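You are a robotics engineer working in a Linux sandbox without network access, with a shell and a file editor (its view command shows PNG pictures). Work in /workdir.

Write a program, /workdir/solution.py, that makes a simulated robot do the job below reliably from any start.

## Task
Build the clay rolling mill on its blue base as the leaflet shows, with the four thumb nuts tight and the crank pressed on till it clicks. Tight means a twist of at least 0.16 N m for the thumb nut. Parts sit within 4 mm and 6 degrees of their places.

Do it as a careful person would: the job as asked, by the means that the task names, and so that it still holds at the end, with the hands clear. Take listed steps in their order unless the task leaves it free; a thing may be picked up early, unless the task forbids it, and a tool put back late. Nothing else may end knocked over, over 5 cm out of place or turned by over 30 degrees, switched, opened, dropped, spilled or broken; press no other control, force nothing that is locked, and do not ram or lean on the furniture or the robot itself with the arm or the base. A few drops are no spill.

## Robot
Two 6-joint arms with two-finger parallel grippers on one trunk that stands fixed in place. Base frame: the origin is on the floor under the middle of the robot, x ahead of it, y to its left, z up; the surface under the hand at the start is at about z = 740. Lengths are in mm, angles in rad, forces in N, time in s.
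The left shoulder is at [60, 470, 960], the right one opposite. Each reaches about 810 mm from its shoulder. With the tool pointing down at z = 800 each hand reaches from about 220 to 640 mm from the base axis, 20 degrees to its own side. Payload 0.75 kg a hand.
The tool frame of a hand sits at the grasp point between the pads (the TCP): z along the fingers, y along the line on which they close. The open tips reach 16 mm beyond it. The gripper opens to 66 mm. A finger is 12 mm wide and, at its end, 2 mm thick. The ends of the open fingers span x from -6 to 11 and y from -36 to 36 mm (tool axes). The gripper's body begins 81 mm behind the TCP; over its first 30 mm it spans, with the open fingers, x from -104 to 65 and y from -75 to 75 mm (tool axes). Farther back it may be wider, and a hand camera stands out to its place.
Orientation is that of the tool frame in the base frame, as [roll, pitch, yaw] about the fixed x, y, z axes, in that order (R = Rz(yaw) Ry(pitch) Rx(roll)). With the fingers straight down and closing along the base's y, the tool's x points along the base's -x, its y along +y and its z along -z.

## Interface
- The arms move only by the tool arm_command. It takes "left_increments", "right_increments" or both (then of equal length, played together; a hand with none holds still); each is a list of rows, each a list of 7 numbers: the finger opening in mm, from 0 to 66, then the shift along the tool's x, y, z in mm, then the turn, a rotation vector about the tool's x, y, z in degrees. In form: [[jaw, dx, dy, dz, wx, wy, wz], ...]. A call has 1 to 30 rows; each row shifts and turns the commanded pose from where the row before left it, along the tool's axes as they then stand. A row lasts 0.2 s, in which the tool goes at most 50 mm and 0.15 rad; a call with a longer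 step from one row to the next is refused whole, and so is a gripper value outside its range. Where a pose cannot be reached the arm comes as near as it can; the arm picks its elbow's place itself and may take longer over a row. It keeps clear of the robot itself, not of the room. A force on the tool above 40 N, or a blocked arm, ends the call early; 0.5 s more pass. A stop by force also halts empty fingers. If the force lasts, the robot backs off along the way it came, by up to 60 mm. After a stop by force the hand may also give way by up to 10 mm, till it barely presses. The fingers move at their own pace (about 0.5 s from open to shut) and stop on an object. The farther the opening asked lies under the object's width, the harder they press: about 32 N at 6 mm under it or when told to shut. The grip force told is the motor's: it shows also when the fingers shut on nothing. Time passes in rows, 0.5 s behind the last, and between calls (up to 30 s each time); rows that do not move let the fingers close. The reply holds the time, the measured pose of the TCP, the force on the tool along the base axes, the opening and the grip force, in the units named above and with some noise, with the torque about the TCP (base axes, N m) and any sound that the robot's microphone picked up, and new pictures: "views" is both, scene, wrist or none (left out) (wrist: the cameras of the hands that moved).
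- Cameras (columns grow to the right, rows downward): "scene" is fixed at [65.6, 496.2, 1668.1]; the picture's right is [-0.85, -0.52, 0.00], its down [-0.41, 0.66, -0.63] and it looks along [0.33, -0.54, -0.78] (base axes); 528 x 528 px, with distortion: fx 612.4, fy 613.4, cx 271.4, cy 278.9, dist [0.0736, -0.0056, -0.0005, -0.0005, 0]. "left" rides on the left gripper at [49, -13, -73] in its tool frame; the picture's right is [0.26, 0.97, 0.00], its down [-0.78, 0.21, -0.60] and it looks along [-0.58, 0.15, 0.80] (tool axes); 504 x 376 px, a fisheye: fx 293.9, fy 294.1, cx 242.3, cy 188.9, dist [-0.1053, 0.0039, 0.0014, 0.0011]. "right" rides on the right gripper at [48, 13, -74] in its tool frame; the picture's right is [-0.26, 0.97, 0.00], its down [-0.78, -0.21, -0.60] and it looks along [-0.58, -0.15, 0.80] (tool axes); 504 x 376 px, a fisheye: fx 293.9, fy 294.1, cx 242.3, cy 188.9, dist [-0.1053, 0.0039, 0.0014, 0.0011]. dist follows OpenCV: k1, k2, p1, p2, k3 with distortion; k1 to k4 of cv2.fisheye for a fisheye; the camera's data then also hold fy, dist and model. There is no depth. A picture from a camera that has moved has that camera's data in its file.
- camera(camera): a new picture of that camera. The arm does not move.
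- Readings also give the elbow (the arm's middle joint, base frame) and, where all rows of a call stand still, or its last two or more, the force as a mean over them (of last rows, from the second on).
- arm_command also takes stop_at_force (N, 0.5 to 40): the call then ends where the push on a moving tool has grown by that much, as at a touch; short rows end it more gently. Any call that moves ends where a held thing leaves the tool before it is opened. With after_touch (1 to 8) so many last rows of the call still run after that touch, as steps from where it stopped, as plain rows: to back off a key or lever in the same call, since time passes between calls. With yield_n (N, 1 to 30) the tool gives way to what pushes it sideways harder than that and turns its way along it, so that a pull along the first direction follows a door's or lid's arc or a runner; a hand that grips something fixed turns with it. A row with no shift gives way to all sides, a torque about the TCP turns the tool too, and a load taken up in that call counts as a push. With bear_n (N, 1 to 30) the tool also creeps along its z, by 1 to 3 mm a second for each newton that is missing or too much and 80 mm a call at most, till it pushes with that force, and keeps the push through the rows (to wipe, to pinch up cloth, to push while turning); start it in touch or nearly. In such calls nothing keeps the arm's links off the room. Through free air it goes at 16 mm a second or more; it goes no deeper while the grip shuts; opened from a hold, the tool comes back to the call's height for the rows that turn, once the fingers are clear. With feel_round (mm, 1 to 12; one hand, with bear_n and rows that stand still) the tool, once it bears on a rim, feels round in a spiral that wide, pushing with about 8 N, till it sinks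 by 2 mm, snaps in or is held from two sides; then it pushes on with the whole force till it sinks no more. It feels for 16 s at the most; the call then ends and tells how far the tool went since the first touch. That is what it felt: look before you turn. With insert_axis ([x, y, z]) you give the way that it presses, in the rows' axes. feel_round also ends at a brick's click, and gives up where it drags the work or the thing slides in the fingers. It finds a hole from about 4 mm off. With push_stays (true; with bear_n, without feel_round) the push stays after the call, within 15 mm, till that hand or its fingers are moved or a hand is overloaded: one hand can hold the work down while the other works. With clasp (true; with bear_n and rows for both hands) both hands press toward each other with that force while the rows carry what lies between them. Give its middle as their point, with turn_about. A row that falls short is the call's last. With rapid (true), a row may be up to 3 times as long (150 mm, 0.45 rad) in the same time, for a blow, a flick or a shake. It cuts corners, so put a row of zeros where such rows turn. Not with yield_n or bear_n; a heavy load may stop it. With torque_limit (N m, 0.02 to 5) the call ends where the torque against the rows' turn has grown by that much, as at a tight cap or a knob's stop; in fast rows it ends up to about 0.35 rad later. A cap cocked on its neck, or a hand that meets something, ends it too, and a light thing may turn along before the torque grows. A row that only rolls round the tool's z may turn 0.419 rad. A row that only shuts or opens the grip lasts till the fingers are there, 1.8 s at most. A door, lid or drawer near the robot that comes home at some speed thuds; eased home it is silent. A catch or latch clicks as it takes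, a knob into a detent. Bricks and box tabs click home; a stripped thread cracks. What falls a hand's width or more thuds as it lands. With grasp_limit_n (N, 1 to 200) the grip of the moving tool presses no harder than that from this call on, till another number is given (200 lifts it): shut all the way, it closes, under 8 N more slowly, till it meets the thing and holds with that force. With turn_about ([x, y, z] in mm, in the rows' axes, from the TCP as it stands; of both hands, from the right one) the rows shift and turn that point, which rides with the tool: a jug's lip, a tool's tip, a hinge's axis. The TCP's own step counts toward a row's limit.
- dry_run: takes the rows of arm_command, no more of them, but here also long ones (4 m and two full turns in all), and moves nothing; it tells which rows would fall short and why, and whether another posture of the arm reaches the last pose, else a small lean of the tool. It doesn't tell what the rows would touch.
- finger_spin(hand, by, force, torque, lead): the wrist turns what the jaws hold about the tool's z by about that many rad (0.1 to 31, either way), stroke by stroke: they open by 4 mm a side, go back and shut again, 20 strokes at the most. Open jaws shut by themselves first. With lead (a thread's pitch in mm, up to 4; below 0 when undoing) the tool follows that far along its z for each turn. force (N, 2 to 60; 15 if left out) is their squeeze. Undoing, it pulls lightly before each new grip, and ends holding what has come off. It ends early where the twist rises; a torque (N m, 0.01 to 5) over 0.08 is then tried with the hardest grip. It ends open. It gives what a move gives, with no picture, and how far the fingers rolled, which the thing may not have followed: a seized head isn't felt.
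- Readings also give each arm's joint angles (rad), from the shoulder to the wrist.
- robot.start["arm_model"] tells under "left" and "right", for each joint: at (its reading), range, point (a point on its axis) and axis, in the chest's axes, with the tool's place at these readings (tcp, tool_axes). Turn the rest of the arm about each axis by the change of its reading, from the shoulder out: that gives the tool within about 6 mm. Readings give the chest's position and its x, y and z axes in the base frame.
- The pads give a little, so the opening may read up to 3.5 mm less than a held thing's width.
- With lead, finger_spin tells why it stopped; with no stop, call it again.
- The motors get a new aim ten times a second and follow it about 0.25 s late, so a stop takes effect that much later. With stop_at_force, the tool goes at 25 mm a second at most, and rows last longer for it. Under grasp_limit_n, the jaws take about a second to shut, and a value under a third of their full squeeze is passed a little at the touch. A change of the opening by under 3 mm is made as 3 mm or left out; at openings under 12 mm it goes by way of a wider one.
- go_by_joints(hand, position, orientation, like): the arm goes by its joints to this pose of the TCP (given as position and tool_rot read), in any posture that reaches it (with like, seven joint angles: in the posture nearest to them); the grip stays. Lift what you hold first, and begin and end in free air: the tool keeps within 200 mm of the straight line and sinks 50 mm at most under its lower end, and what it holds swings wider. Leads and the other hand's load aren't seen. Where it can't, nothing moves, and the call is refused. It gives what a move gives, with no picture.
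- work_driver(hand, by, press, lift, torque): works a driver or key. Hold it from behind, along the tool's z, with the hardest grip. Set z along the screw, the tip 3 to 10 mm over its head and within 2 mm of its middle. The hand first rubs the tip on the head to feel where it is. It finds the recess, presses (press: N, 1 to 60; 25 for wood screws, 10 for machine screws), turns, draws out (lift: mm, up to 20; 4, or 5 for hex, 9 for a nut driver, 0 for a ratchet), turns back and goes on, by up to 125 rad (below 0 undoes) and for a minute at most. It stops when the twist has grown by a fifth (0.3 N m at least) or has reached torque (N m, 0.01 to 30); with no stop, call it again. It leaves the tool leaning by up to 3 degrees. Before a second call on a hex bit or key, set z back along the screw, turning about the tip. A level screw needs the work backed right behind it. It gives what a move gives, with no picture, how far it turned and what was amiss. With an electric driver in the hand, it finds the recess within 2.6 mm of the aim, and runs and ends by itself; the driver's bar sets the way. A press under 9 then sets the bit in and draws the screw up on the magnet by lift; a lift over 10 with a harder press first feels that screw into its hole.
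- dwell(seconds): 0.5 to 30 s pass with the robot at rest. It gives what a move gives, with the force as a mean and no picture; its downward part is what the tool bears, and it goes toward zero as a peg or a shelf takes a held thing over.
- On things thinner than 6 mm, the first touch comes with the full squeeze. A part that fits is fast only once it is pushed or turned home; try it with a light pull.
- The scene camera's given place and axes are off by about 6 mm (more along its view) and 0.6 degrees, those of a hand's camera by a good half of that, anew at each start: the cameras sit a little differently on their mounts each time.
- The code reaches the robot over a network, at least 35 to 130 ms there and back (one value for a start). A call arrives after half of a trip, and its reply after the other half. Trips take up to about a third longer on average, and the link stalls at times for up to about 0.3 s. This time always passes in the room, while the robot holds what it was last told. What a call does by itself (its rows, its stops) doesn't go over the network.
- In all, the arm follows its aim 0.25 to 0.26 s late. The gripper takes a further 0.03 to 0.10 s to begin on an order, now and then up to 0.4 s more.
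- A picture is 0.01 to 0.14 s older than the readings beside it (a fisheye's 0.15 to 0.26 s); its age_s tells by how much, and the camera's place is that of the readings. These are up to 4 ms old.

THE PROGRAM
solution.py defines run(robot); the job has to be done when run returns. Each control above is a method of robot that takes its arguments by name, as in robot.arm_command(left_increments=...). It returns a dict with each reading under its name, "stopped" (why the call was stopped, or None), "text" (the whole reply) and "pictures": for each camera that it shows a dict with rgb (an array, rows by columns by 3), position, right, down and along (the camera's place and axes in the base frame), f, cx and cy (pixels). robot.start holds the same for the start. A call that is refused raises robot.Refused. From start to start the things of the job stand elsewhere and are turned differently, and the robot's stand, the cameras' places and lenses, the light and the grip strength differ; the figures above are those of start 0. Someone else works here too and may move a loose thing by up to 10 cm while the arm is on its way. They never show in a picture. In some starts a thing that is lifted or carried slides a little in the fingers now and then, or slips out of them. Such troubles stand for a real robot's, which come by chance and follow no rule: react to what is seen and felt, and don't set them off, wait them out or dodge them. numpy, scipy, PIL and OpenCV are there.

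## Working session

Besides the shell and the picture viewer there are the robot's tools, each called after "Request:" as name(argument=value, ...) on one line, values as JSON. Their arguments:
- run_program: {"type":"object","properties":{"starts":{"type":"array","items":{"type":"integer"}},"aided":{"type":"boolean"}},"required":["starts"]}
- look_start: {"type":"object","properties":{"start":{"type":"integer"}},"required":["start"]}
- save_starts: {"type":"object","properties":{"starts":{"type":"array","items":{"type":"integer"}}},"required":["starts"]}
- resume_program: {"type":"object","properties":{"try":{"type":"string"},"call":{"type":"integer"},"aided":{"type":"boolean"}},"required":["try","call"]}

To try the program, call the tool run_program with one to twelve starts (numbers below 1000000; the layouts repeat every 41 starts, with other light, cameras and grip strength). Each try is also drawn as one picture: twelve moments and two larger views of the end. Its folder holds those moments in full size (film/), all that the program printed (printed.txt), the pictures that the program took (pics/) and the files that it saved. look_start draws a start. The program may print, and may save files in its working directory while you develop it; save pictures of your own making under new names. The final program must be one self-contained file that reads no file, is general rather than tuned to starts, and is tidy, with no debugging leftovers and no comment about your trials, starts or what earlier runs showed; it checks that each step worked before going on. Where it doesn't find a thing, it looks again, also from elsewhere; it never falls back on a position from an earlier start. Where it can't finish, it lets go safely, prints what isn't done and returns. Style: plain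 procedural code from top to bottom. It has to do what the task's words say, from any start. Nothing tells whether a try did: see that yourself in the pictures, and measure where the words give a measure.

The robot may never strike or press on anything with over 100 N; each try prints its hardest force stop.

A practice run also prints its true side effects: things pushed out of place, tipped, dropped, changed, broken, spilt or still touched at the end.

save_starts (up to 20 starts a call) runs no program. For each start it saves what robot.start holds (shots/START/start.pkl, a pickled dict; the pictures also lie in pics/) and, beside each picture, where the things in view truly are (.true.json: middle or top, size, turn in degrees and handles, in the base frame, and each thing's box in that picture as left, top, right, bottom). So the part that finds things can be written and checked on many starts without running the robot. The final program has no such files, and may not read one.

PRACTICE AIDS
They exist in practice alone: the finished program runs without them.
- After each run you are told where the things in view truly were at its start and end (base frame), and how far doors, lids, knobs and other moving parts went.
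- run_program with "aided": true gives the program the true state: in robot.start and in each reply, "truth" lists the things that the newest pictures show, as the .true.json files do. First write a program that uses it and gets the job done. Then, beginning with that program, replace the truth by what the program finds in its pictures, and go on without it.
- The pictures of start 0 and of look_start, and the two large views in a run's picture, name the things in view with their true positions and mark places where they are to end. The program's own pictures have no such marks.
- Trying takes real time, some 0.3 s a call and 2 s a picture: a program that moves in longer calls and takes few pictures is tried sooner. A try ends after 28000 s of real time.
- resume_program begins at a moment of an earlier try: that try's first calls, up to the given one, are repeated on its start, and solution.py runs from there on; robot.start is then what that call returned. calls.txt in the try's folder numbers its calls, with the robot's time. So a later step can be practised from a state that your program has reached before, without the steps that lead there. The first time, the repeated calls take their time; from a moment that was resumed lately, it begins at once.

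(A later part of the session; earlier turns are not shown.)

```bash
cd /workdir; cat > stats2.py <<'E'
import json,pickle,glob,numpy as np,collections
A=collections.defaultdict(list)
for s in range(40):
    T={}
    for c in ['scene','left','right']:
        for t in json.load(open(f'shots/{s}/pics/000_{c}.true.json'))['things']:
            T[(t['name'],tuple(t['centre']))]=t
    for k,t in T.items(): A[t['name']].append((s,t))
for n,l in A.items():
    c=np.array([t['centre'] for s,t in l])
    print(n,len(l),c.min(0),c.max(0),set(tuple(t['size']) for s,t in l),set(t['tilt'] for s,t in l), min(t['yaw'] for s,t in l),max(t['yaw'] for s,t in l), set(k for s,t in l for k in t))
for n in A:
    if 'base' in n or 'mill' in n or 'crank' in n or 'drive' in n: print(n,[(s,t['centre'][:2],t['yaw']) for s,t in A[n]])
E
python3 stats2.py
python3 - <<'E'
import cv2,numpy as np,pickle
ims=[pickle.load(open(f'/workdir/shots/{s}/start.pkl','rb'))['pictures']['scene']['rgb'] for s in [4,5,10,12,13,15]]
m=np.vstack([np.hstack(ims[:3]),np.hstack(ims[3:])])
cv2.imwrite('/workdir/pics/m.png',m[:,:,::-1])
E
```

```text
bearing block 80 [ 290. -449.  755.] [674. 426. 755.] {(20.0, 78.0, 30.0)} {0} -174.0 178.0 {'name', 'yaw', 'size', 'foot_top_z', 'box', 'centre', 'tilt'}
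spacer block 80 [ 278. -481.  758.] [659. 541. 758.] {(20.0, 78.0, 37.0)} {0} -175.0 177.0 {'name', 'yaw', 'size', 'foot_top_z', 'box', 'centre', 'tilt'}
cap block 80 [ 299. -494.  755.] [676. 487. 755.] {(20.0, 78.0, 30.0)} {0} -174.0 178.0 {'name', 'yaw', 'size', 'foot_top_z', 'box', 'centre', 'tilt'}
idle roller 40 [432. 116. 762.] [585. 396. 762.] {(32.0, 32.0, 156.0)} {90} -180.0 179.0 {'name', 'yaw', 'size', 'foot_top_z', 'box', 'centre', 'tilt'}
drive roller 40 [502. 110. 762.] [655. 379. 762.] {(32.0, 32.0, 176.0)} {90} -180.0 180.0 {'name', 'yaw', 'size', 'foot_top_z', 'box', 'centre', 'tilt'}
feed board 80 [ 331. -507.  775.] [684.  68. 775.] {(104.0, 52.0, 70.0)} {0} -178.0 177.0 {'name', 'yaw', 'size', 'foot_top_z', 'box', 'centre', 'tilt'}
thumb nut 159 [ 268. -388.  749.] [651. 506. 749.] {(26.0, 26.0, 18.0)} {0} -179.0 180.0 {'name', 'yaw', 'size', 'foot_top_z', 'box', 'centre', 'tilt'}
hand crank 40 [ 276. -492.  751.] [ 534. -198.  751.] {(67.0, 22.0, 54.0)} {90} -34.0 36.0 {'name', 'yaw', 'size', 'foot_top_z', 'box', 'centre', 'tilt'}
rolling mill base 35 [ 420. -100.  803.] [520. 150. 803.] {(180.0, 150.0, 126.0)} {0} -90.0 -90.0 {'name', 'yaw', 'size', 'foot_top_z', 'box', 'centre', 'tilt'}
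roller rest 6 [480. 118. 746.] [574. 361. 746.] {(70.0, 116.0, 12.0)} {0} -99.0 -83.0 {'name', 'yaw', 'size', 'foot_top_z', 'box', 'centre', 'tilt'}
drive roller [(0, [558.0, 250.0], 164.0), (1, [601.0, 216.0], 164.0), (2, [527.0, 246.0], -176.0), (3, [513.0, 298.0], 167.0), (4, [533.0, 247.0], -177.0), (5, [602.0, 196.0], -180.0), (6, [534.0, 257.0], 180.0), (7, [531.0, 379.0], 174.0), (8, [537.0, 156.0], -176.0), (9, [571.0, 167.0], 160.0), (10, [537.0, 282.0], -147.0), (11, [559.0, 283.0], 165.0), (12, [531.0, 255.0], 179.0), (13, [529.0, 280.0], -175.0), (14, [570.0, 174.0], 150.0), (15, [610.0, 238.0], -173.0), (16, [502.0, 245.0], 180.0), (17, [521.0, 256.0], 175.0), (18, [584.0, 280.0], -162.0), (19, [537.0, 289.0], -170.0), (20, [514.0, 251.0], 175.0), (21, [515.0, 359.0], 172.0), (22, [563.0, 211.0], -165.0), (23, [585.0, 244.0], 157.0), (24, [515.0, 349.0], 176.0), (25, [531.0, 255.0], -172.0), (26, [636.0, 279.0], -165.0), (27, [506.0, 289.0], 171.0), (28, [639.0, 212.0], -170.0), (29, [593.0, 247.0], 171.0), (30, [540.0, 110.0], -177.0), (31, [523.0, 145.0], -176.0), (32, [555.0, 142.0], 179.0), (33, [655.0, 140.0], 177.0), (34, [591.0, 166.0], 172.0), (35, [504.0, 319.0], 175.0), (36, [531.0, 255.0], 179.0), (37, [512.0, 247.0], -175.0), (38, [617.0, 210.0], 156.0), (39, [572.0, 249.0], 172.0)]
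hand crank [(0, [484.0, -323.0], -16.0), (1, [447.0, -399.0], 21.0), (2, [394.0, -242.0], -6.0), (3, [399.0, -293.0], -24.0), (4, [371.0, -328.0], 16.0), (5, [449.0, -303.0], -18.0), (6, [534.0, -344.0], 21.0), (7, [449.0, -202.0], -22.0), (8, [338.0, -320.0], -34.0), (9, [323.0, -386.0], 14.0), (10, [529.0, -313.0], -29.0), (11, [450.0, -346.0], -23.0), (12, [392.0, -336.0], 23.0), (13, [426.0, -345.0], -7.0), (14, [478.0, -431.0], 16.0), (15, [435.0, -407.0], -9.0), (16, [513.0, -330.0], 25.0), (17, [377.0, -329.0], -28.0), (18, [432.0, -323.0], 21.0), (19, [519.0, -354.0], 6.0), (20, [396.0, -305.0], -29.0), (21, [364.0, -198.0], -17.0), (22, [396.0, -350.0], -13.0), (23, [326.0, -317.0], 6.0), (24, [458.0, -267.0], 0.0), (25, [389.0, -324.0], -26.0), (26, [383.0, -273.0], -15.0), (27, [426.0, -319.0], 23.0), (28, [446.0, -367.0], -28.0), (29, [403.0, -349.0], -1.0), (30, [403.0, -462.0], 6.0), (31, [432.0, -423.0], 36.0), (32, [388.0, -492.0], 17.0), (33, [463.0, -344.0], 7.0), (34, [330.0, -346.0], -17.0), (35, [276.0, -259.0], -33.0), (36, [367.0, -328.0], -9.0), (37, [428.0, -340.0], 3.0), (38, [524.0, -374.0], -8.0), (39, [322.0, -320.0], -2.0)]
rolling mill base [(0, [470.0, 50.0], -90.0), (1, [520.0, 0.0], -90.0), (2, [470.0, 50.0], -90.0), (3, [470.0, 50.0], -90.0), (4, [470.0, 50.0], -90.0), (5, [520.0, 0.0], -90.0), (6, [470.0, 50.0], -90.0), (7, [470.0, 150.0], -90.0), (8, [470.0, -50.0], -90.0), (9, [470.0, -50.0], -90.0), (10, [470.0, 50.0], -90.0), (11, [470.0, 50.0], -90.0), (12, [470.0, 50.0], -90.0), (14, [470.0, -50.0], -90.0), (16, [470.0, 50.0], -90.0), (17, [470.0, 50.0], -90.0), (18, [470.0, 50.0], -90.0), (19, [470.0, 50.0], -90.0), (20, [470.0, 50.0], -90.0), (21, [470.0, 150.0], -90.0), (22, [470.0, 0.0], -90.0), (23, [470.0, 50.0], -90.0), (25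, [470.0, 50.0], -90.0), (26, [520.0, 50.0], -90.0), (27, [470.0, 50.0], -90.0), (28, [520.0, 0.0], -90.0), (29, [470.0, 50.0], -90.0), (31, [470.0, -50.0], -90.0), (32, [470.0, -100.0], -90.0), (33, [520.0, -50.0], -90.0), (34, [470.0, -50.0], -90.0), (35, [420.0, 100.0], -90.0), (36, [470.0, 50.0], -90.0), (37, [470.0, 50.0], -90.0), (38, [520.0, 0.0], -90.0)]
```

View /workdir/pics/m.png

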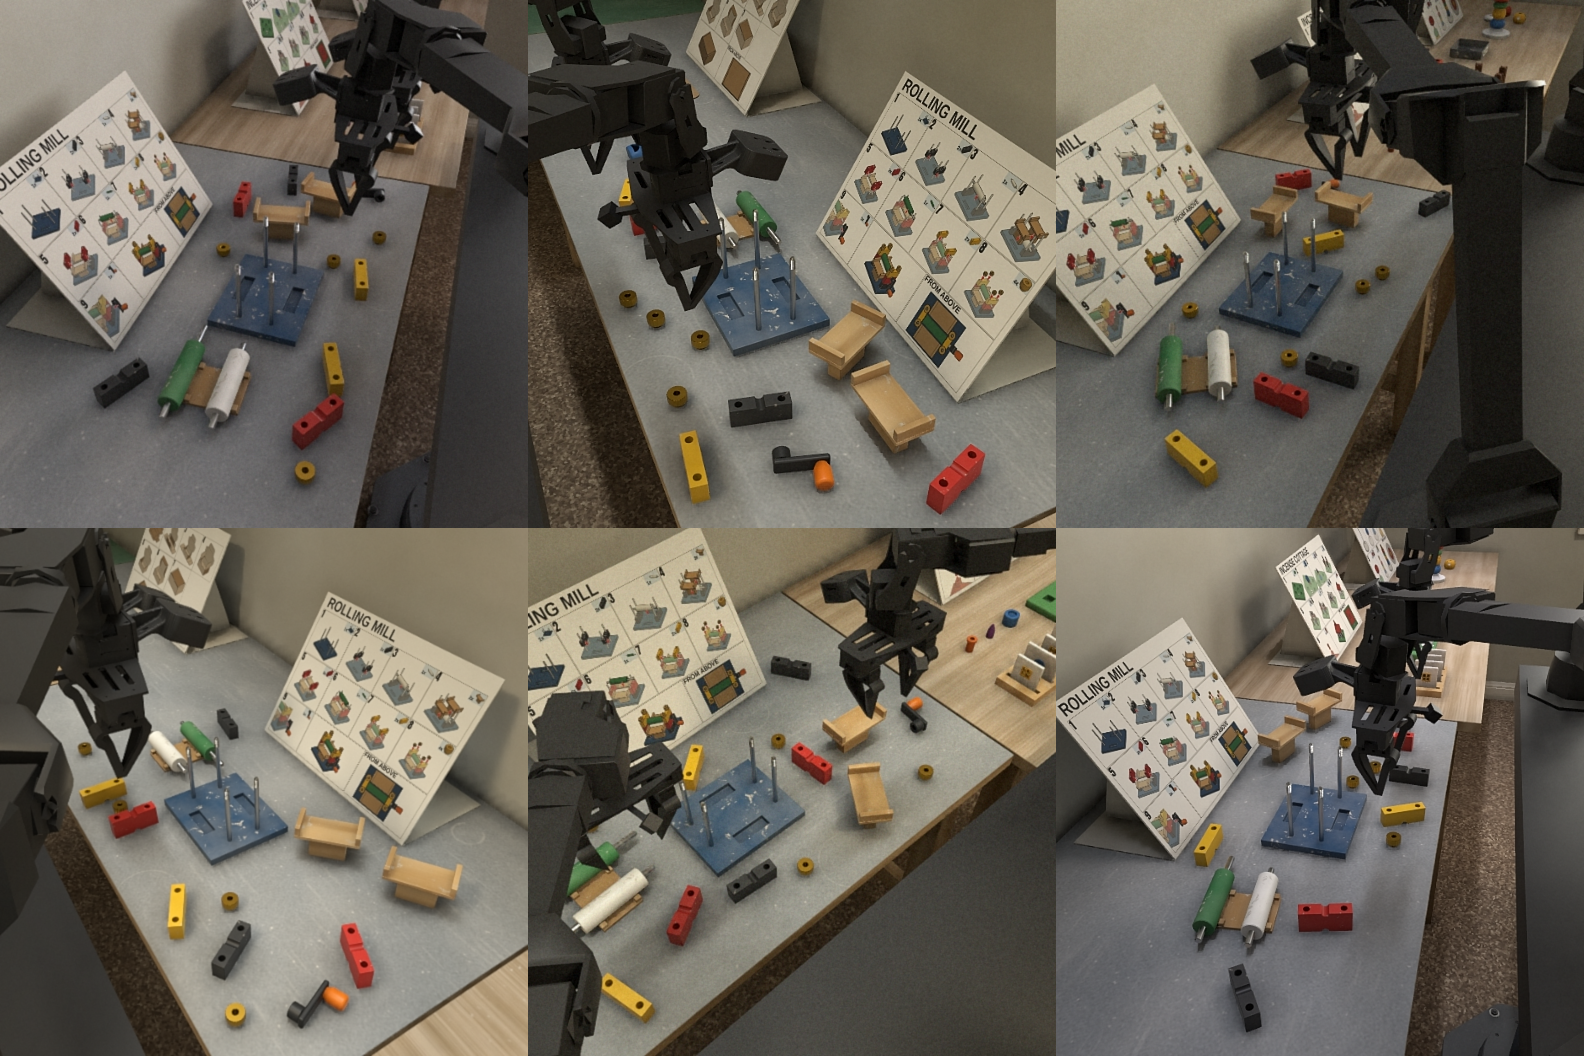

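```bash
cd /workdir; cat > solution.py <<'E'
import numpy as np, cv2, pickle
from scipy.spatial.transform import Rotation as Rot
def Rm(rpy): return Rot.from_euler('xyz',rpy).as_matrix()
def rows_to(p0,R0,p1,R1,jaw,step=40,ang=0.13):
    rv=Rot.from_matrix(R0.T@R1).as_rotvec()
    n=int(max(1,np.ceil(np.linalg.norm(p1-p0)/step),np.ceil(np.linalg.norm(rv)/ang)))
    rows=[];R=R0
    for i in range(n):
        rows.append([jaw,*(R.T@(p1-p0)/n),*np.degrees(rv/n)])
        R=R@Rot.from_rotvec(rv/n).as_matrix()
    return [[float(x) for x in r] for r in rows]
def run(robot):
    s=robot.start
    print([k for k in dir(robot) if not k.startswith('_')])
    C={h:(np.array(s[h+'_position']),Rm(s[h+'_tool_rot'])) for h in ['left','right']}
    def go(h,p,R,jaw=66,views='wrist'):
        p=np.array(p,float)
        rows=rows_to(*C[h],p,R,jaw)+[[jaw,0,0,0,0,0,0]]*2
        r=robot.arm_command(**{h+'_increments':rows},views=views)
        C[h]=(p,R)
        print(h,'cmd',p,'got',r[h+'_position'],np.round(np.degrees(Rot.from_matrix(Rm(r[h+'_tool_rot'])@R.T).as_rotvec()),2),r[h+'_contact_force'],r['stopped'],r['clock'])
        return r
    D=np.diag([-1.,1,-1])
    def T(yaw,pitch): return Rot.from_euler('z',yaw,degrees=True).as_matrix()@Rot.from_euler('y',-pitch,degrees=True).as_matrix()@D
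    r=go('right',[330,-300,1000],D)
    print(r['text']); print({k:v for k,v in r.items() if k not in('text','pictures')})
    r=go('left',[500,100,1000],T(-12,20))
    r=go('left',[600,100,1000],T(-12,25))
    r=go('left',[620,160,990],T(-12,25))
    r=go('left',[620,60,990],T(-12,25))
    r=go('left',[620,-30,990],T(-12,25))
    r=go('left',[600,-30,930],T(-12,25))
    r=go('left',[600,60,930],T(-12,25))
    r=go('left',[600,160,930],T(-12,25))
    for i in range(4):
        r=robot.arm_command(left_increments=[[66,0,0,0,0,0,0]]*3)
        print(r['left_position'],r['left_tool_rot'],r['clock'])
    print(r['text'])
E
```

```text
(no output)
```

Request:
run_program(starts=[4], aided=true)

```text
start 4: the program ran to its end; ended at 18 s after 13 calls; force stops 0; side effects: none; picture: runs/004_start4/film.png
truly, at the start (base frame, mm): bearing block middle [611.0, 293.0, 755.0], turned 155.0 degrees; bearing block middle [536.0, -314.0, 755.0], turned 14.0 degrees; spacer block middle [325.0, 270.0, 758.0], turned -30.0 degrees; spacer block middle [612.0, -202.0, 758.0], turned -173.0 degrees; cap block middle [328.0, -37.0, 755.0], turned 14.0 degrees; cap block middle [328.0, 174.0, 755.0], turned 22.0 degrees; idle roller middle [462.0, 252.0, 762.0], turned -176.0 degrees; drive roller middle [533.0, 247.0, 762.0], turned -177.0 degrees; feed board middle [504.0, -131.0, 775.0], turned -168.0 degrees; feed board middle [438.0, -238.0, 775.0], turned -7.0 degrees; thumb nut middle [386.0, -75.0, 749.0], turned -104.0 degrees; thumb nut middle [322.0, 344.0, 749.0], turned 112.0 degrees; thumb nut middle [319.0, -173.0, 749.0], turned -158.0 degrees; thumb nut middle [590.0, -42.0, 749.0], turned -132.0 degrees; hand crank middle [371.0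, -328.0, 751.0], turned 16.0 degrees; rolling mill base middle [470.0, 50.0, 803.0], turned -90.0 degrees
truly, at the end (base frame, mm): bearing block middle [611.0, 293.0, 755.0], turned 155.0 degrees; bearing block middle [536.0, -314.0, 755.0], turned 14.0 degrees; spacer block middle [325.0, 270.0, 758.0], turned -30.0 degrees; spacer block middle [612.0, -202.0, 758.0], turned -173.0 degrees; cap block middle [328.0, -37.0, 755.0], turned 14.0 degrees; cap block middle [328.0, 174.0, 755.0], turned 22.0 degrees; idle roller middle [462.0, 252.0, 762.0], turned -176.0 degrees; drive roller middle [533.0, 247.0, 762.0], turned -177.0 degrees; feed board middle [504.0, -131.0, 775.0], turned -168.0 degrees; feed board middle [438.0, -238.0, 775.0], turned -7.0 degrees; thumb nut middle [386.0, -75.0, 749.0], turned -104.0 degrees; thumb nut middle [322.0, 344.0, 749.0], turned 112.0 degrees; thumb nut middle [319.0, -173.0, 749.0], turned -158.0 degrees; thumb nut middle [590.0, -42.0, 749.0], turned -132.0 degrees; hand crank middle [371.0, -328.0, 751.0], turned 16.0 degrees; roller rest middle [496.0, 255.0, 746.0], turned -86.0 degrees
ze': [26.0, 26.0, 18.0], 'yaw': 112.0, 'tilt': 0, 'foot_top_z': [740.0, 758.0]}, {'name': 'thumb nut', 'centre': [319.0, -173.0, 749.0], 'size': [26.0, 26.0, 18.0], 'yaw': -158.0, 'tilt': 0, 'foot_top_z': [740.0, 758.0]}, {'name': 'thumb nut', 'centre': [590.0, -42.0, 749.0], 'size': [26.0, 26.0, 18.0], 'yaw': -132.0, 'tilt': 0, 'foot_top_z': [740.0, 758.0]}, {'name': 'hand crank', 'centre': [371.0, -328.0, 751.0], 'size': [67.0, 22.0, 54.0], 'yaw': 16.0, 'tilt': 90, 'foot_top_z': [740.0, 762.0]}, {'name': 'rolling mill base', 'centre': [470.0, 50.0, 803.0], 'size': [180.0, 150.0, 126.0], 'yaw': -90.0, 'tilt': 0, 'foot_top_z':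 [740.0, 866.0]}]}
left cmd [ 500.  100. 1000.] got [496.6, 97.8, 1005.8] [ 0.02  0.53 -0.04] [-17.8, 15.3, -5.8] None 4.0
left cmd [ 600.  100. 1000.] got [574.0, 96.6, 1004.2] [-0.13  1.04 -0.05] [-8.9, 6.4, 0.4] None 5.2
left cmd [620. 160. 990.] got [595.6, 159.1, 969.9] [0.91 2.87 0.  ] [29.0, -19.1, 5.6] None 6.7
left cmd [620.  60. 990.] got [595.2, 114.6, 991.7] [-0.36  0.97  0.03] [-6.0, 6.2, 0.4] None 8.0
left cmd [620. -30. 990.] got [594.4, 114.1, 990.2] [-0.21  1.18  0.13] [-3.6, 4.1, 1.3] None 8.8
left cmd [600. -30. 930.] got [572.2, 113.8, 910.5] [ 0.91  2.58 -0.03] [25.8, -19.5, 1.9] None 10.4
left cmd [600.  60. 930.] got [570.4, 204.2, 912.3] [ 0.52  2.54 -0.02] [20.7, -12.8, -0.9] None 12.0
left cmd [600. 160. 930.] got [570.2, 303.3, 914.4] [-0.05  2.43 -0.08] [19.0, -8.5, -1.5] None 13.6
[569.9, 303.7, 914.4] [-3.131, 0.395, 2.935] 14.8
[569.8, 303.9, 914.5] [-3.131, 0.395, 2.935] 16.0
[569.8, 303.9, 914.6] [-3.131, 0.395, 2.935] 17.2
[569.7, 304.1, 914.7] [-3.131, 0.395, 2.935] 18.4
clock: 18.4
left_position: [569.7, 304.1, 914.7]
left_tool_rot: [-3.131, 0.395, 2.935]
left_contact_force: [15.4, -5.7, -1.1]
left_mean force: [15.39, -6.26, -1.31]
left_torque: [0.18, 0.31, 0.01]
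left_finger_gap: 65.9
left_finger_force: 0.1
left_joint angles: [0.328, 0.431, 0.0, 1.508, -0.049, 0.81, 0.147]
left_elbow: [230.1, 412.0, 1208.1]
right_position: [328.5, -301.8, 995.1]
right_tool_rot: [3.138, -0.011, 3.141]
right_contact_force: [6.0, 4.3, 0.6]
right_mean force: [5.54, 4.0, 0.32]
right_torque: [-0.16, 0.22, -0.03]
right_finger_gap: 65.9
right_finger_force: 0.0
right_joint angles: [0.555, -0.108, 0.0, 1.915, 0.009, 1.344, 0.552]
right_elbow: [83.2, -456.0, 1265.0]
left joints allow a turn about the tool's z of: [3.142, -2.793]
chest position: [-0.0, 0.1, 960.0]
chest axes: [[1.0, 0.0, 0.0], [0.0, 1.0, 0.0], [0.0, 0.0, 1.0]]
```

```bash
cd /workdir; ls runs/004_start4 runs/004_start4/pics; cut -c1-400 runs/004_start4/printed.txt | head -40; cat runs/004_start4/calls.txt | cut -c1-200
```

```text
runs/004_start4:
calls.txt
film
film.png
pics
printed.txt
solution.py

runs/004_start4/pics:
000_left.json
000_left.png
000_right.json
000_right.png
000_scene.json
000_scene.png
001_right.json
001_right.png
002_left.json
002_left.png
003_left.json
003_left.png
005_left.json
005_left.png
006_left.json
006_left.png
007_left.json
007_left.png
008_left.json
008_left.png
010_left.json
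010_left.png
011_left.json
011_left.png
['Refused', 'start']
right cmd [ 330. -300. 1000.] got [329.4, -300.9, 995.1] [ 0.09  0.74 -0.03] [11.4, 7.9, 3.6] None 2.0
clock: 2.0
left_position: [336.3, 111.0, 1023.4]
left_tool_rot: [3.13, -0.009, -3.141]
left_contact_force: [-2.0, 2.9, -1.7]
left_mean force: [-1.81, 2.91, -1.9]
left_torque: [-0.3, -0.14, 0.0]
left_finger_gap: 65.9
left_finger_force: 0.1
left_joint angles: [0.915, 0.34, 0.0, 1.23, 0.0, 1.587, 0.915]
left_elbow: [155.1, 345.9, 1223.1]
right_position: [329.4, -300.9, 995.1]
right_tool_rot: [3.14, -0.013, 3.141]
right_contact_force: [11.4, 7.9, 3.6]
right_mean force: [11.65, 7.99, 3.67]
right_torque: [-0.3, 0.32, -0.01]
right_finger_gap: 65.9
right_finger_force: 0.0
right_joint angles: [0.557, -0.103, 0.0, 1.908, 0.009, 1.347, 0.553]
right_elbow: [84.1, -455.0, 1265.0]
right joints allow a turn about the tool's z of: [2.443, -3.491]
chest position: [-0.0, 0.1, 960.0]
chest axes: [[1.0, 0.0, 0.0], [0.0, 1.0, 0.0], [0.0, 0.0, 1.0]]
{'stopped': None, 'clock': 2.0, 'left_position': [336.3, 111.0, 1023.4], 'left_tool_rot': [3.13, -0.009, -3.141], 'left_contact_force': [-2.0, 2.9, -1.7], 'left_mean force': [-1.81, 2.91, -1.9], 'left_torque': [-0.3, -0.14, 0.0], 'left_finger_gap': 65.9, 'left_finger_force': 0.1, 'left_joint angles': [0.915, 0.34, 0.0, 1.23, 0.0, 1.587, 0.915], 'left_elbow': [155.1, 345.9, 1223.1], 'right_position
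left cmd [ 500.  100. 1000.] got [496.6, 97.8, 1005.8] [ 0.02  0.53 -0.04] [-17.8, 15.3, -5.8] None 4.0
left cmd [ 600.  100. 1000.] got [574.0, 96.6, 1004.2] [-0.13  1.04 -0.05] [-8.9, 6.4, 0.4] None 5.2
left cmd [620. 160. 990.] got [595.6, 159.1, 969.9] [0.91 2.87 0.  ] [29.0, -19.1, 5.6] None 6.7
left cmd [620.  60. 990.] got [595.2, 114.6, 991.7] [-0.36  0.97  0.03] [-6.0, 6.2, 0.4] None 8.0
left cmd [620. -30. 990.] got [594.4, 114.1, 990.2] [-0.21  1.18  0.13] [-3.6, 4.1, 1.3] None 8.8
left cmd [600. -30. 930.] got [572.2, 113.8, 910.5] [ 0.91  2.58 -0.03] [25.8, -19.5, 1.9] None 10.4
left cmd [600.  60. 930.] got [570.4, 204.2, 912.3] [ 0.52  2.54 -0.02] [20.7, -12.8, -0.9] None 12.0
left cmd [600. 160. 930.] got [570.2, 303.3, 914.4] [-0.05  2.43 -0.08] [19.0, -8.5, -1.5] None 13.6
[569.9, 303.7, 914.4] [-3.131, 0.395, 2.935] 14.8
[569.8, 303.9, 914.5] [-3.131, 0.395, 2.935] 16.0
[569.8, 303.9, 914.6] [-3.131, 0.395, 2.935] 17.2
[569.7, 304.1, 914.7] [-3.131, 0.395, 2.935] 18.4
clock: 18.4
left_position: [569.7, 304.1, 914.7]
left_tool_rot: [-3.131, 0.395, 2.935]
1 2.0 s arm_command
2 4.0 s arm_command
3 5.2 s arm_command
4 6.7 s arm_command
5 8.0 s arm_command
6 8.8 s arm_command
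7 10.4 s arm_command
8 12.0 s arm_command
9 13.6 s arm_command
10 14.8 s arm_command
11 16.0 s arm_command
12 17.2 s arm_command
13 18.4 s arm_command
```

View /workdir/runs/004_start4/film.png

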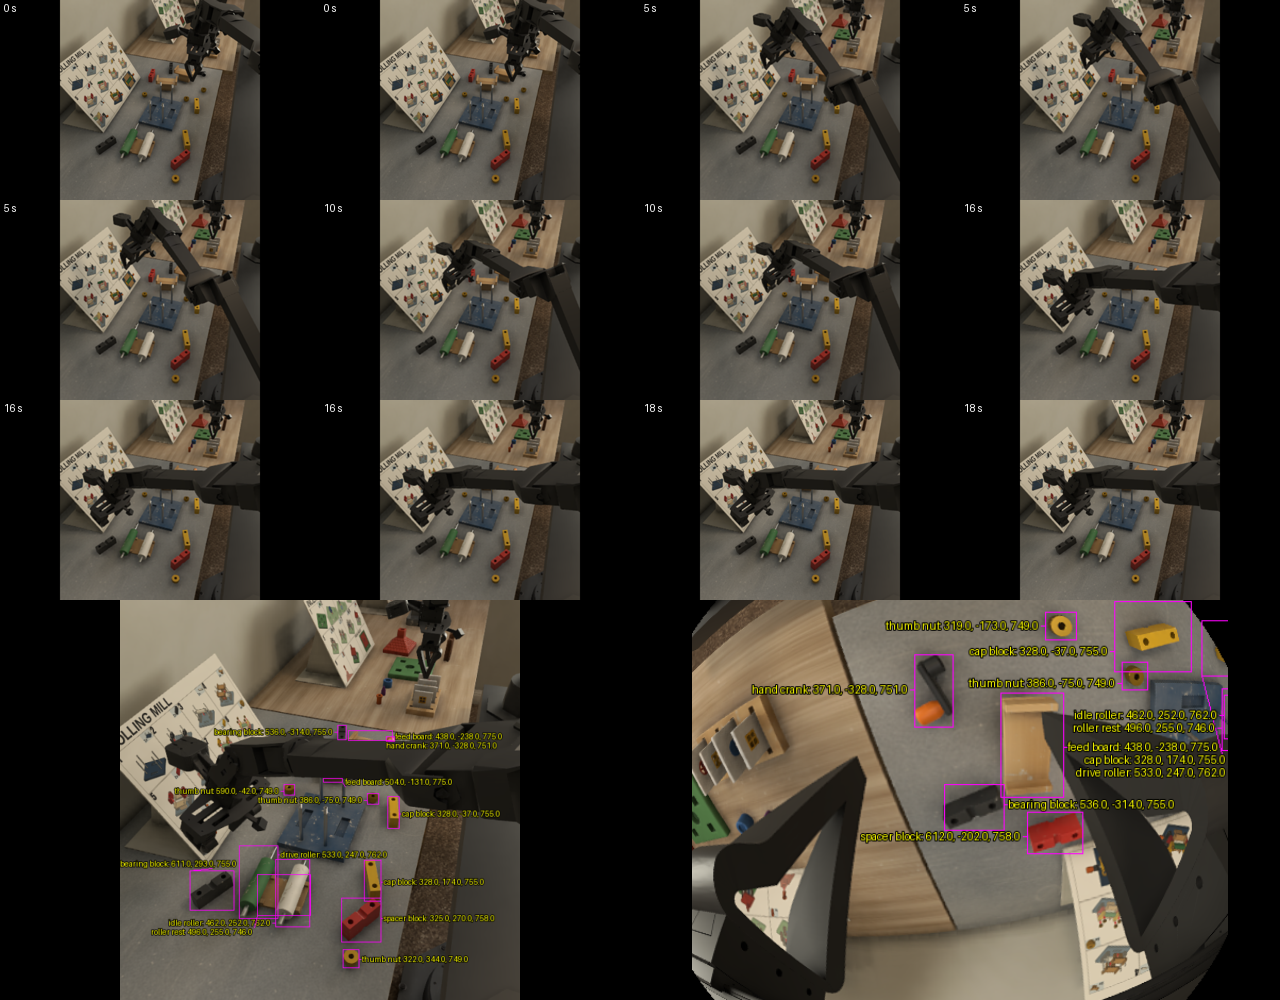

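```bash
cd /workdir; python3 - <<'E'
import cv2,numpy as np
ims=[cv2.imread(f'runs/004_start4/pics/{n}_left.png')[::-1,::-1] for n in ['003','005','007','008']]
ims=[cv2.resize(i,None,fx=1.8,fy=1.8,interpolation=cv2.INTER_CUBIC) for i in ims]
cv2.imwrite('pics/m.png',np.vstack([np.hstack(ims[:2]),np.hstack(ims[2:])]))
E
```

```text
(no output)
```

View /workdir/pics/m.png

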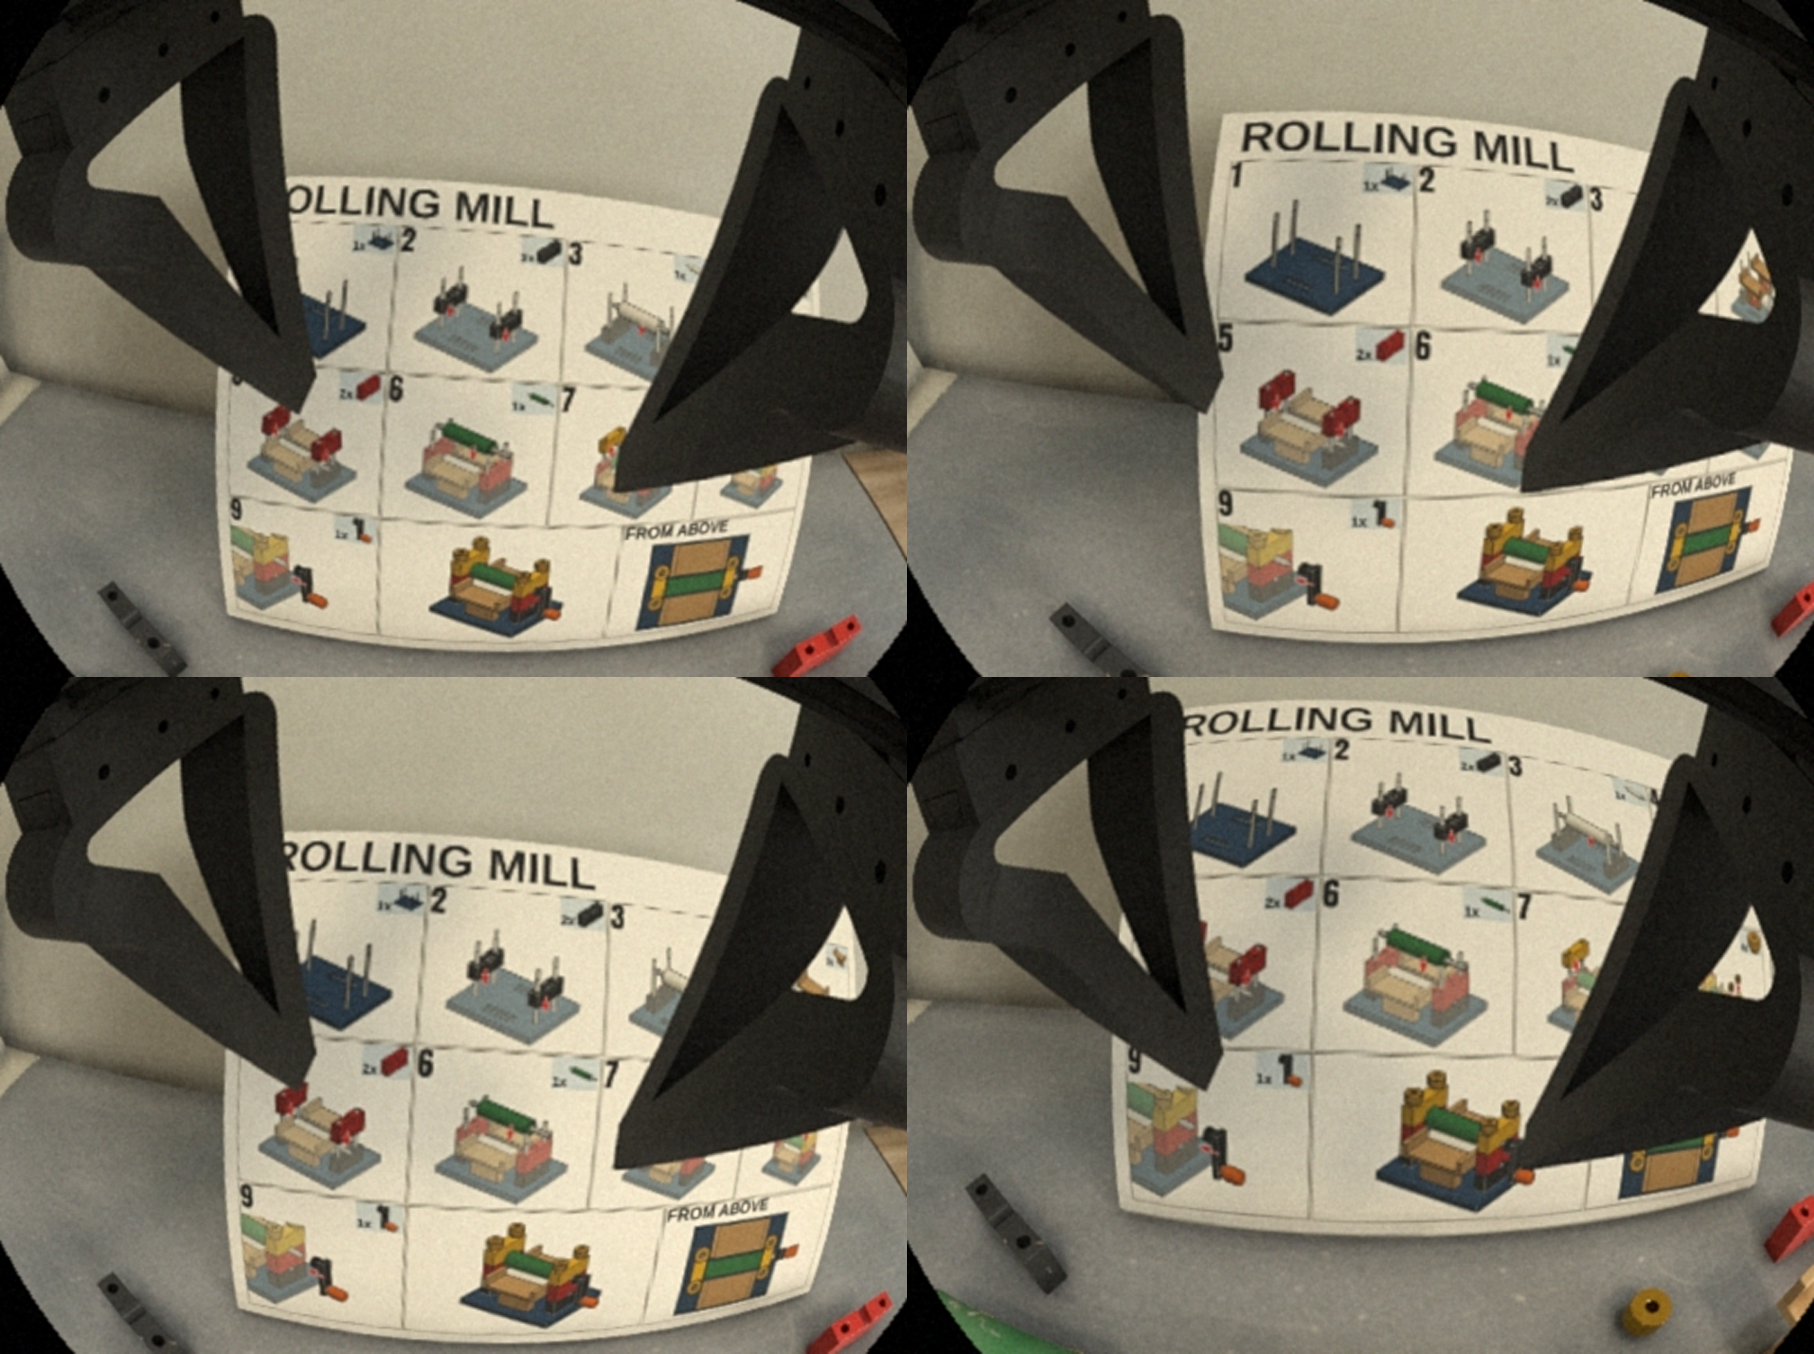

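```bash
cd /workdir; mkdir -p dev; cat > dev/cam.py <<'E'
import numpy as np, cv2, json
def loadpic(path):
    d=json.load(open(path.replace('.png','.json')))
    d={k:(np.array(v,float) if isinstance(v,list) else v) for k,v in d.items()}
    d['rgb']=cv2.imread(path)[:,:,::-1].copy()
    return d
def camR(p):
    R=np.array([p['right'],p['down'],p['along']]).T
    u,s,vt=np.linalg.svd(R); return u@vt
def proj_c(p,X):
    X=np.atleast_2d(X)
    if p['model']=='fisheye':
        r=np.hypot(X[:,0],X[:,1])+1e-12; th=np.arctan2(r,X[:,2]); k=p['dist']; t2=th*th
        td=th*(1+t2*(k[0]+t2*(k[1]+t2*(k[2]+t2*k[3]))))
        return np.c_[p['cx']+p['f']*td*X[:,0]/r,p['cy']+p['fy']*td*X[:,1]/r]
    x=X[:,0]/X[:,2];y=X[:,1]/X[:,2];k1,k2,p1,p2,k3=p['dist'];r2=x*x+y*y
    g=1+r2*(k1+r2*(k2+r2*k3))
    return np.c_[p['cx']+p['f']*(x*g+2*p1*x*y+p2*(r2+2*x*x)),p['cy']+p['fy']*(y*g+p1*(r2+2*y*y)+2*p2*x*y)]
def proj(p,X): return proj_c(p,(np.atleast_2d(X)-p['position'])@camR(p))
def rays_c(p,uv):
    uv=np.atleast_2d(np.array(uv,float)); K=np.array([[p['f'],0,p['cx']],[0,p['fy'],p['cy']],[0,0,1]])
    if p['model']=='fisheye':
        x=(uv[:,0]-p['cx'])/p['f'];y=(uv[:,1]-p['cy'])/p['fy'];td=np.hypot(x,y)+1e-12;k=p['dist']
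        t=np.linspace(0,1.5,600);t2=t*t
        th=np.interp(td,t*(1+t2*(k[0]+t2*(k[1]+t2*(k[2]+t2*k[3])))),t)
        return np.c_[np.sin(th)*x/td,np.sin(th)*y/td,np.cos(th)]
    n=cv2.undistortPoints(uv[:,None],K,p['dist'])[:,0]; v=np.c_[n,np.ones(len(n))]
    return v/np.linalg.norm(v,axis=1)[:,None]
def rays(p,uv): return rays_c(p,uv)@camR(p).T
def onz(p,uv,z):
    d=rays(p,uv); return p['position']+d*((z-p['position'][2])/d[:,2])[:,None]
def tri(obs):
    A=np.zeros((3,3));b=np.zeros(3)
    for p,uv in obs:
        d=rays(p,uv)[0];M=np.eye(3)-np.outer(d,d);A+=M;b+=M@p['position']
    return np.linalg.solve(A,b)
E
python3 - <<'E'
import sys; sys.path.insert(0,'/workdir/dev')
from cam import *
p=loadpic('/workdir/shots/4/pics/000_scene.png')
print(onz(p,[[114,349],[214,226]],742))
d=rays(p,[[125,71]]); print([p['position']+d[0]*t for t in (700,800,900,1000)])
p=loadpic('/workdir/shots/12/pics/000_scene.png')
print(onz(p,[[264,753-528],[404,845-528]],742))
d=rays(p,[[328,592-528],[503,678-528]]); print([p['position']+d*t for t in (900,1000,1100,1200)])
E
```

```text
[[ 669.5594635   224.05634779  742.        ]
 [ 650.98412323 -126.49544023  742.        ]]
[array([ 611.2036501 ,  149.87554213, 1152.9452451 ]), array([ 662.58988582,   71.42919101, 1118.22313726]), array([ 713.97612155,   -7.01716012, 1083.50102942]), array([ 765.36235728,  -85.46351124, 1048.77892157])]
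[[ 641.0528566   180.7146202   742.        ]
 [ 698.70614051 -176.52157006  742.        ]]
[array([[ 653.85549884,   19.91787703, 1117.80739045],
       [ 804.79031865, -197.5402312 , 1033.26220376]]), array([[ 711.95055426,   93.49764115, 1083.00821162],
       [ 879.65590961, -148.12247911,  989.06911529]]), array([[ 770.04560969,  167.07740526, 1048.20903278],
       [ 954.52150057,  -98.70472702,  944.87602682]]), array([[ 828.14066512,  240.65716938, 1013.40985394],
       [1029.38709153,  -49.28697493,  900.68293835]])]
```

```bash
cd /workdir; cat > dev/lib0.py <<'E'
import numpy as np, cv2, pickle
from scipy.spatial.transform import Rotation as Rot
def Rm(rpy): return Rot.from_euler('xyz',rpy).as_matrix()
def rv(v): return Rot.from_rotvec(v).as_matrix()
def Rz(a): return rv([0,0,np.radians(a)])
def Ry(a): return rv([0,np.radians(a),0])
def Rx(a): return rv([np.radians(a),0,0])
D=np.diag([-1.,1,-1])
def T(yaw,pitch,roll=0): return Rz(yaw)@Ry(-pitch)@D@Rz(roll)
def rows_to(p0,R0,p1,R1,jaw,step=40,ang=0.13):
    r=Rot.from_matrix(R0.T@R1).as_rotvec()
    n=int(max(1,np.ceil(np.linalg.norm(p1-p0)/step),np.ceil(np.linalg.norm(r)/ang)))
    rows=[];R=R0
    for i in range(n):
        rows.append([jaw,*(R.T@(p1-p0)/n),*np.degrees(r/n)])
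        R=R@rv(r/n)
    return [[float(x) for x in r] for r in rows]
SH={'left':np.array([60,470,960.]),'right':np.array([60,-470,960.])}
class B:
    def __init__(s,robot):
        s.robot=robot; st=robot.start; s.log=[]
        s.C={h:(np.array(st[h+'_position']),Rm(st[h+'_tool_rot'])) for h in ['left','right']}
        s.jaw={'left':66,'right':66}; s.r=st
    def go(s,h,p,R=None,jaw=None,views='none',step=40,still=2,**kw):
        p=np.array(p,float)
        if R is None: R=s.C[h][1]
        if jaw is None: jaw=s.jaw[h]
        s.jaw[h]=jaw
        reach=np.linalg.norm(p-200*R[:,2]-SH[h])
        if reach>600: print('REACH',reach)
        rows=rows_to(*s.C[h],p,R,jaw,step)+[[jaw,0,0,0,0,0,0]]*still
        while rows:
            r=s.robot.arm_command(**{h+'_increments':rows[:30]},views=views if len(rows)<=30 else 'none',**kw); rows=rows[30:]
            if r['stopped']: break
        s.C[h]=(p,R); s.r=r
        print(len(s.log)+1,h,'cmd',p.round(1),'got',r[h+'_position'],np.round(np.degrees(Rot.from_matrix(Rm(r[h+'_tool_rot'])@R.T).as_rotvec()),2),r[h+'_contact_force'],r[h+'_finger_gap'],r['stopped'],r['clock'],'reach',round(reach))
        s.log.append(r)
        return r
    def save(s): pickle.dump([s.robot.start]+s.log,open('log.pkl','wb'))
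E
cat > dev/e1.py <<'E'
def run(robot):
    b=B(robot); go=b.go
    go('right',[330,-330,1000],D)
    w='wrist'
    go('left',[560,170,1000],T(-10,35),views=w)
    go('left',[660,170,950],T(-5,40),views=w)
    go('left',[655,100,950],T(-20,45),views=w)
    go('left',[635,100,880],T(-20,45),views=w)
    go('left',[635,180,880],T(-10,40),views=w)
    go('left',[620,190,810],T(-10,40),views=w)
    go('left',[620,100,810],T(-15,42),views=w)
    go('left',[620,100,900],T(-15,42))
    go('left',[400,330,1000],D)
    go('right',[560,-100,1000],T(10,35))
    go('right',[640,-90,950],T(10,40),views=w)
    go('right',[640,-40,950],T(20,48),views=w)
    go('right',[620,-40,880],T(20,45),views=w)
    go('right',[620,-100,880],T(10,40),views=w)
    go('right',[610,-60,830],T(10,42),views=w)
    go('right',[610,0,830],T(20,48),views=w)
    b.save()
E
cat dev/lib0.py dev/e1.py > solution.py
```

```text
(no output)
```

Request:
run_program(starts=[4])

```text
start 4: the program ran to its end; ended at 29 s after 17 calls; force stops 0; side effects: sr base is still touched; picture: runs/005_start4/film.png
truly, at the start (base frame, mm): bearing block middle [611.0, 293.0, 755.0], turned 155.0 degrees; bearing block middle [536.0, -314.0, 755.0], turned 14.0 degrees; spacer block middle [325.0, 270.0, 758.0], turned -30.0 degrees; spacer block middle [612.0, -202.0, 758.0], turned -173.0 degrees; cap block middle [328.0, -37.0, 755.0], turned 14.0 degrees; cap block middle [328.0, 174.0, 755.0], turned 22.0 degrees; idle roller middle [462.0, 252.0, 762.0], turned -176.0 degrees; drive roller middle [533.0, 247.0, 762.0], turned -177.0 degrees; feed board middle [504.0, -131.0, 775.0], turned -168.0 degrees; feed board middle [438.0, -238.0, 775.0], turned -7.0 degrees; thumb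 nut middle [386.0, -75.0, 749.0], turned -104.0 degrees; thumb nut middle [322.0, 344.0, 749.0], turned 112.0 degrees; thumb nut middle [319.0, -173.0, 749.0], turned -158.0 degrees; thumb nut middle [590.0, -42.0, 749.0], turned -132.0 degrees; hand crank middle [371.0, -328.0, 751.0], turned 16.0 degrees; rolling mill base middle [470.0, 50.0, 803.0], turned -90.0 degrees
truly, at the end (base frame, mm): bearing block middle [611.0, 293.0, 755.0], turned 155.0 degrees; bearing block middle [536.0, -314.0, 755.0], turned 14.0 degrees; spacer block middle [325.0, 270.0, 758.0], turned -30.0 degrees; spacer block middle [612.0, -202.0, 758.0], turned -173.0 degrees; cap block middle [328.0, -37.0, 755.0], turned 14.0 degrees; cap block middle [328.0, 174.0, 755.0], turned 22.0 degrees; idle roller middle [462.0, 252.0, 762.0], turned -176.0 degrees; drive roller middle [533.0, 247.0, 762.0], turned -177.0 degrees; feed board middle [504.0, -131.0, 775.0], turned -168.0 degrees; feed board middle [438.0, -238.0, 775.0], turned -7.0 degrees; thumb nut middle [386.0, -75.0, 749.0], turned -104.0 degrees; thumb nut middle [322.0, 344.0, 749.0], turned 112.0 degrees; thumb nut middle [319.0, -173.0, 749.0], turned -158.0 degrees; thumb nut middle [590.0, -42.0, 749.0], turned -132.0 degrees; hand crank middle [371.0, -328.0, 751.0], turned 16.0 degrees; rolling mill leaflet middle [762.0, 30.0, 873.0], turned -88.0 degrees
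1 right cmd [ 330. -330. 1000.] got [329.6, -331.3, 994.5] [-0.02  0.8   0.09] [11.8, 6.9, 3.9] 65.9 None 2.0 reach 387
2 left cmd [ 560.  170. 1000.] got [556.7, 164.7, 1008.7] [-0.61  0.21 -0.16] [-4.6, 3.3, 1.5] 65.9 None 4.2 reach 519
3 left cmd [660. 170. 950.] got [656.3, 165.6, 953.0] [-0.64  0.58 -0.07] [-23.4, 15.1, -4.0] 65.9 None 5.8 reach 572
4 left cmd [655. 100. 950.] got [653.1, 103.3, 950.1] [-0.03  0.34  0.34] [-23.0, 15.2, -1.6] 65.9 None 7.4 reach 578
5 left cmd [635. 100. 880.] got [636.9, 97.3, 886.6] [-0.64 -0.29  0.26] [5.4, -4.2, 4.6] 65.9 None 8.8 reach 550
6 left cmd [635. 180. 880.] got [632.4, 174.7, 858.9] [ 0.47  1.73 -0.16] [20.2, -12.9, -4.8] 65.9 None 10.2 reach 527
7 left cmd [620. 190. 810.] got [620.9, 182.6, 819.4] [-0.67 -0.4  -0.11] [2.6, -2.6, 4.9] 65.9 None 11.6 reach 504
8 left cmd [620. 100. 810.] got [620.0, 100.6, 813.0] [-0.44  0.12  0.12] [-17.4, 15.3, 5.0] 65.9 None 13.2 reach 546
9 left cmd [620. 100. 900.] got [616.7, 103.9, 873.3] [1.09 2.08 0.05] [-1.7, 2.1, -7.1] 65.9 None 14.8 reach 553
10 left cmd [ 400.  330. 1000.] got [400.7, 328.2, 995.6] [-0.32  0.92 -0.02] [14.5, -6.6, 1.3] 65.9 None 17.6 reach 439
11 right cmd [ 560. -100. 1000.] got [555.6, -104.7, 1001.0] [-0.07  0.5   0.02] [-17.6, -16.0, -4.5] 65.9 None 20.4 reach 560
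12 right cmd [640. -90. 950.] got [640.5, -87.2, 955.7] [0.54 0.1  0.07] [3.6, 2.6, 3.9] 65.9 None 22.2 reach 595
13 right cmd [640. -40. 950.] got [639.9, -40.4, 956.6] [ 0.73 -0.06 -0.36] [5.6, 5.0, 5.9] 65.9 None 23.6 reach 594
14 right cmd [620. -40. 880.] got [620.3, -41.5, 883.5] [ 0.36  0.03 -0.08] [8.0, 7.1, 4.4] 65.9 None 25.0 reach 576
15 right cmd [ 620. -100.  880.] got [616.8, -99.0, 858.4] [-0.53  1.54  0.2 ] [20.8, 17.2, -5.4] 65.9 None 26.4 reach 560
16 right cmd [610. -60. 830.] got [609.1, -60.1, 831.6] [-0.    0.41 -0.16] [-12.6, -11.5, 4.5] 65.9 None 27.8 reach 570
17 right cmd [610.   0. 830.] got [612.4, -2.9, 831.3] [-0.15  0.36 -0.51] [-19.8, -23.6, 4.5] 65.9 None 29.2 reach 587
```

```bash
cd /workdir; ls runs/005_start4/pics | grep png; cat > dev/mont.py <<'E'
import cv2,numpy as np,sys
# usage: mont.py scale cols flip files...
sc=float(sys.argv[1]);cols=int(sys.argv[2]);flip=int(sys.argv[3])
ims=[]
for f in sys.argv[4:]:
    i=cv2.imread(f)
    if flip: i=i[::-1,::-1]
    i=cv2.resize(i,None,fx=sc,fy=sc,interpolation=cv2.INTER_CUBIC)
    cv2.putText(i,f.split('/')[-1][:-4],(5,18),0,0.6,(0,255,255),2)
    ims.append(i)
H=max(i.shape[0] for i in ims);W=max(i.shape[1] for i in ims)
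ims=[cv2.copyMakeBorder(i,0,H-i.shape[0],0,W-i.shape[1],0) for i in ims]
while len(ims)%cols: ims.append(ims[0]*0)
cv2.imwrite('/workdir/pics/m.png',np.vstack([np.hstack(ims[i:i+cols]) for i in range(0,len(ims),cols)]))
E
python3 dev/mont.py 1.3 3 1 $(ls runs/005_start4/pics/*.png | grep -v 000_ | tail -12)
```

```text
000_left.png
000_right.png
000_scene.png
002_left.png
003_left.png
005_left.png
006_left.png
007_left.png
008_left.png
010_left.png
015_right.png
016_right.png
018_right.png
019_right.png
020_right.png
021_right.png
```

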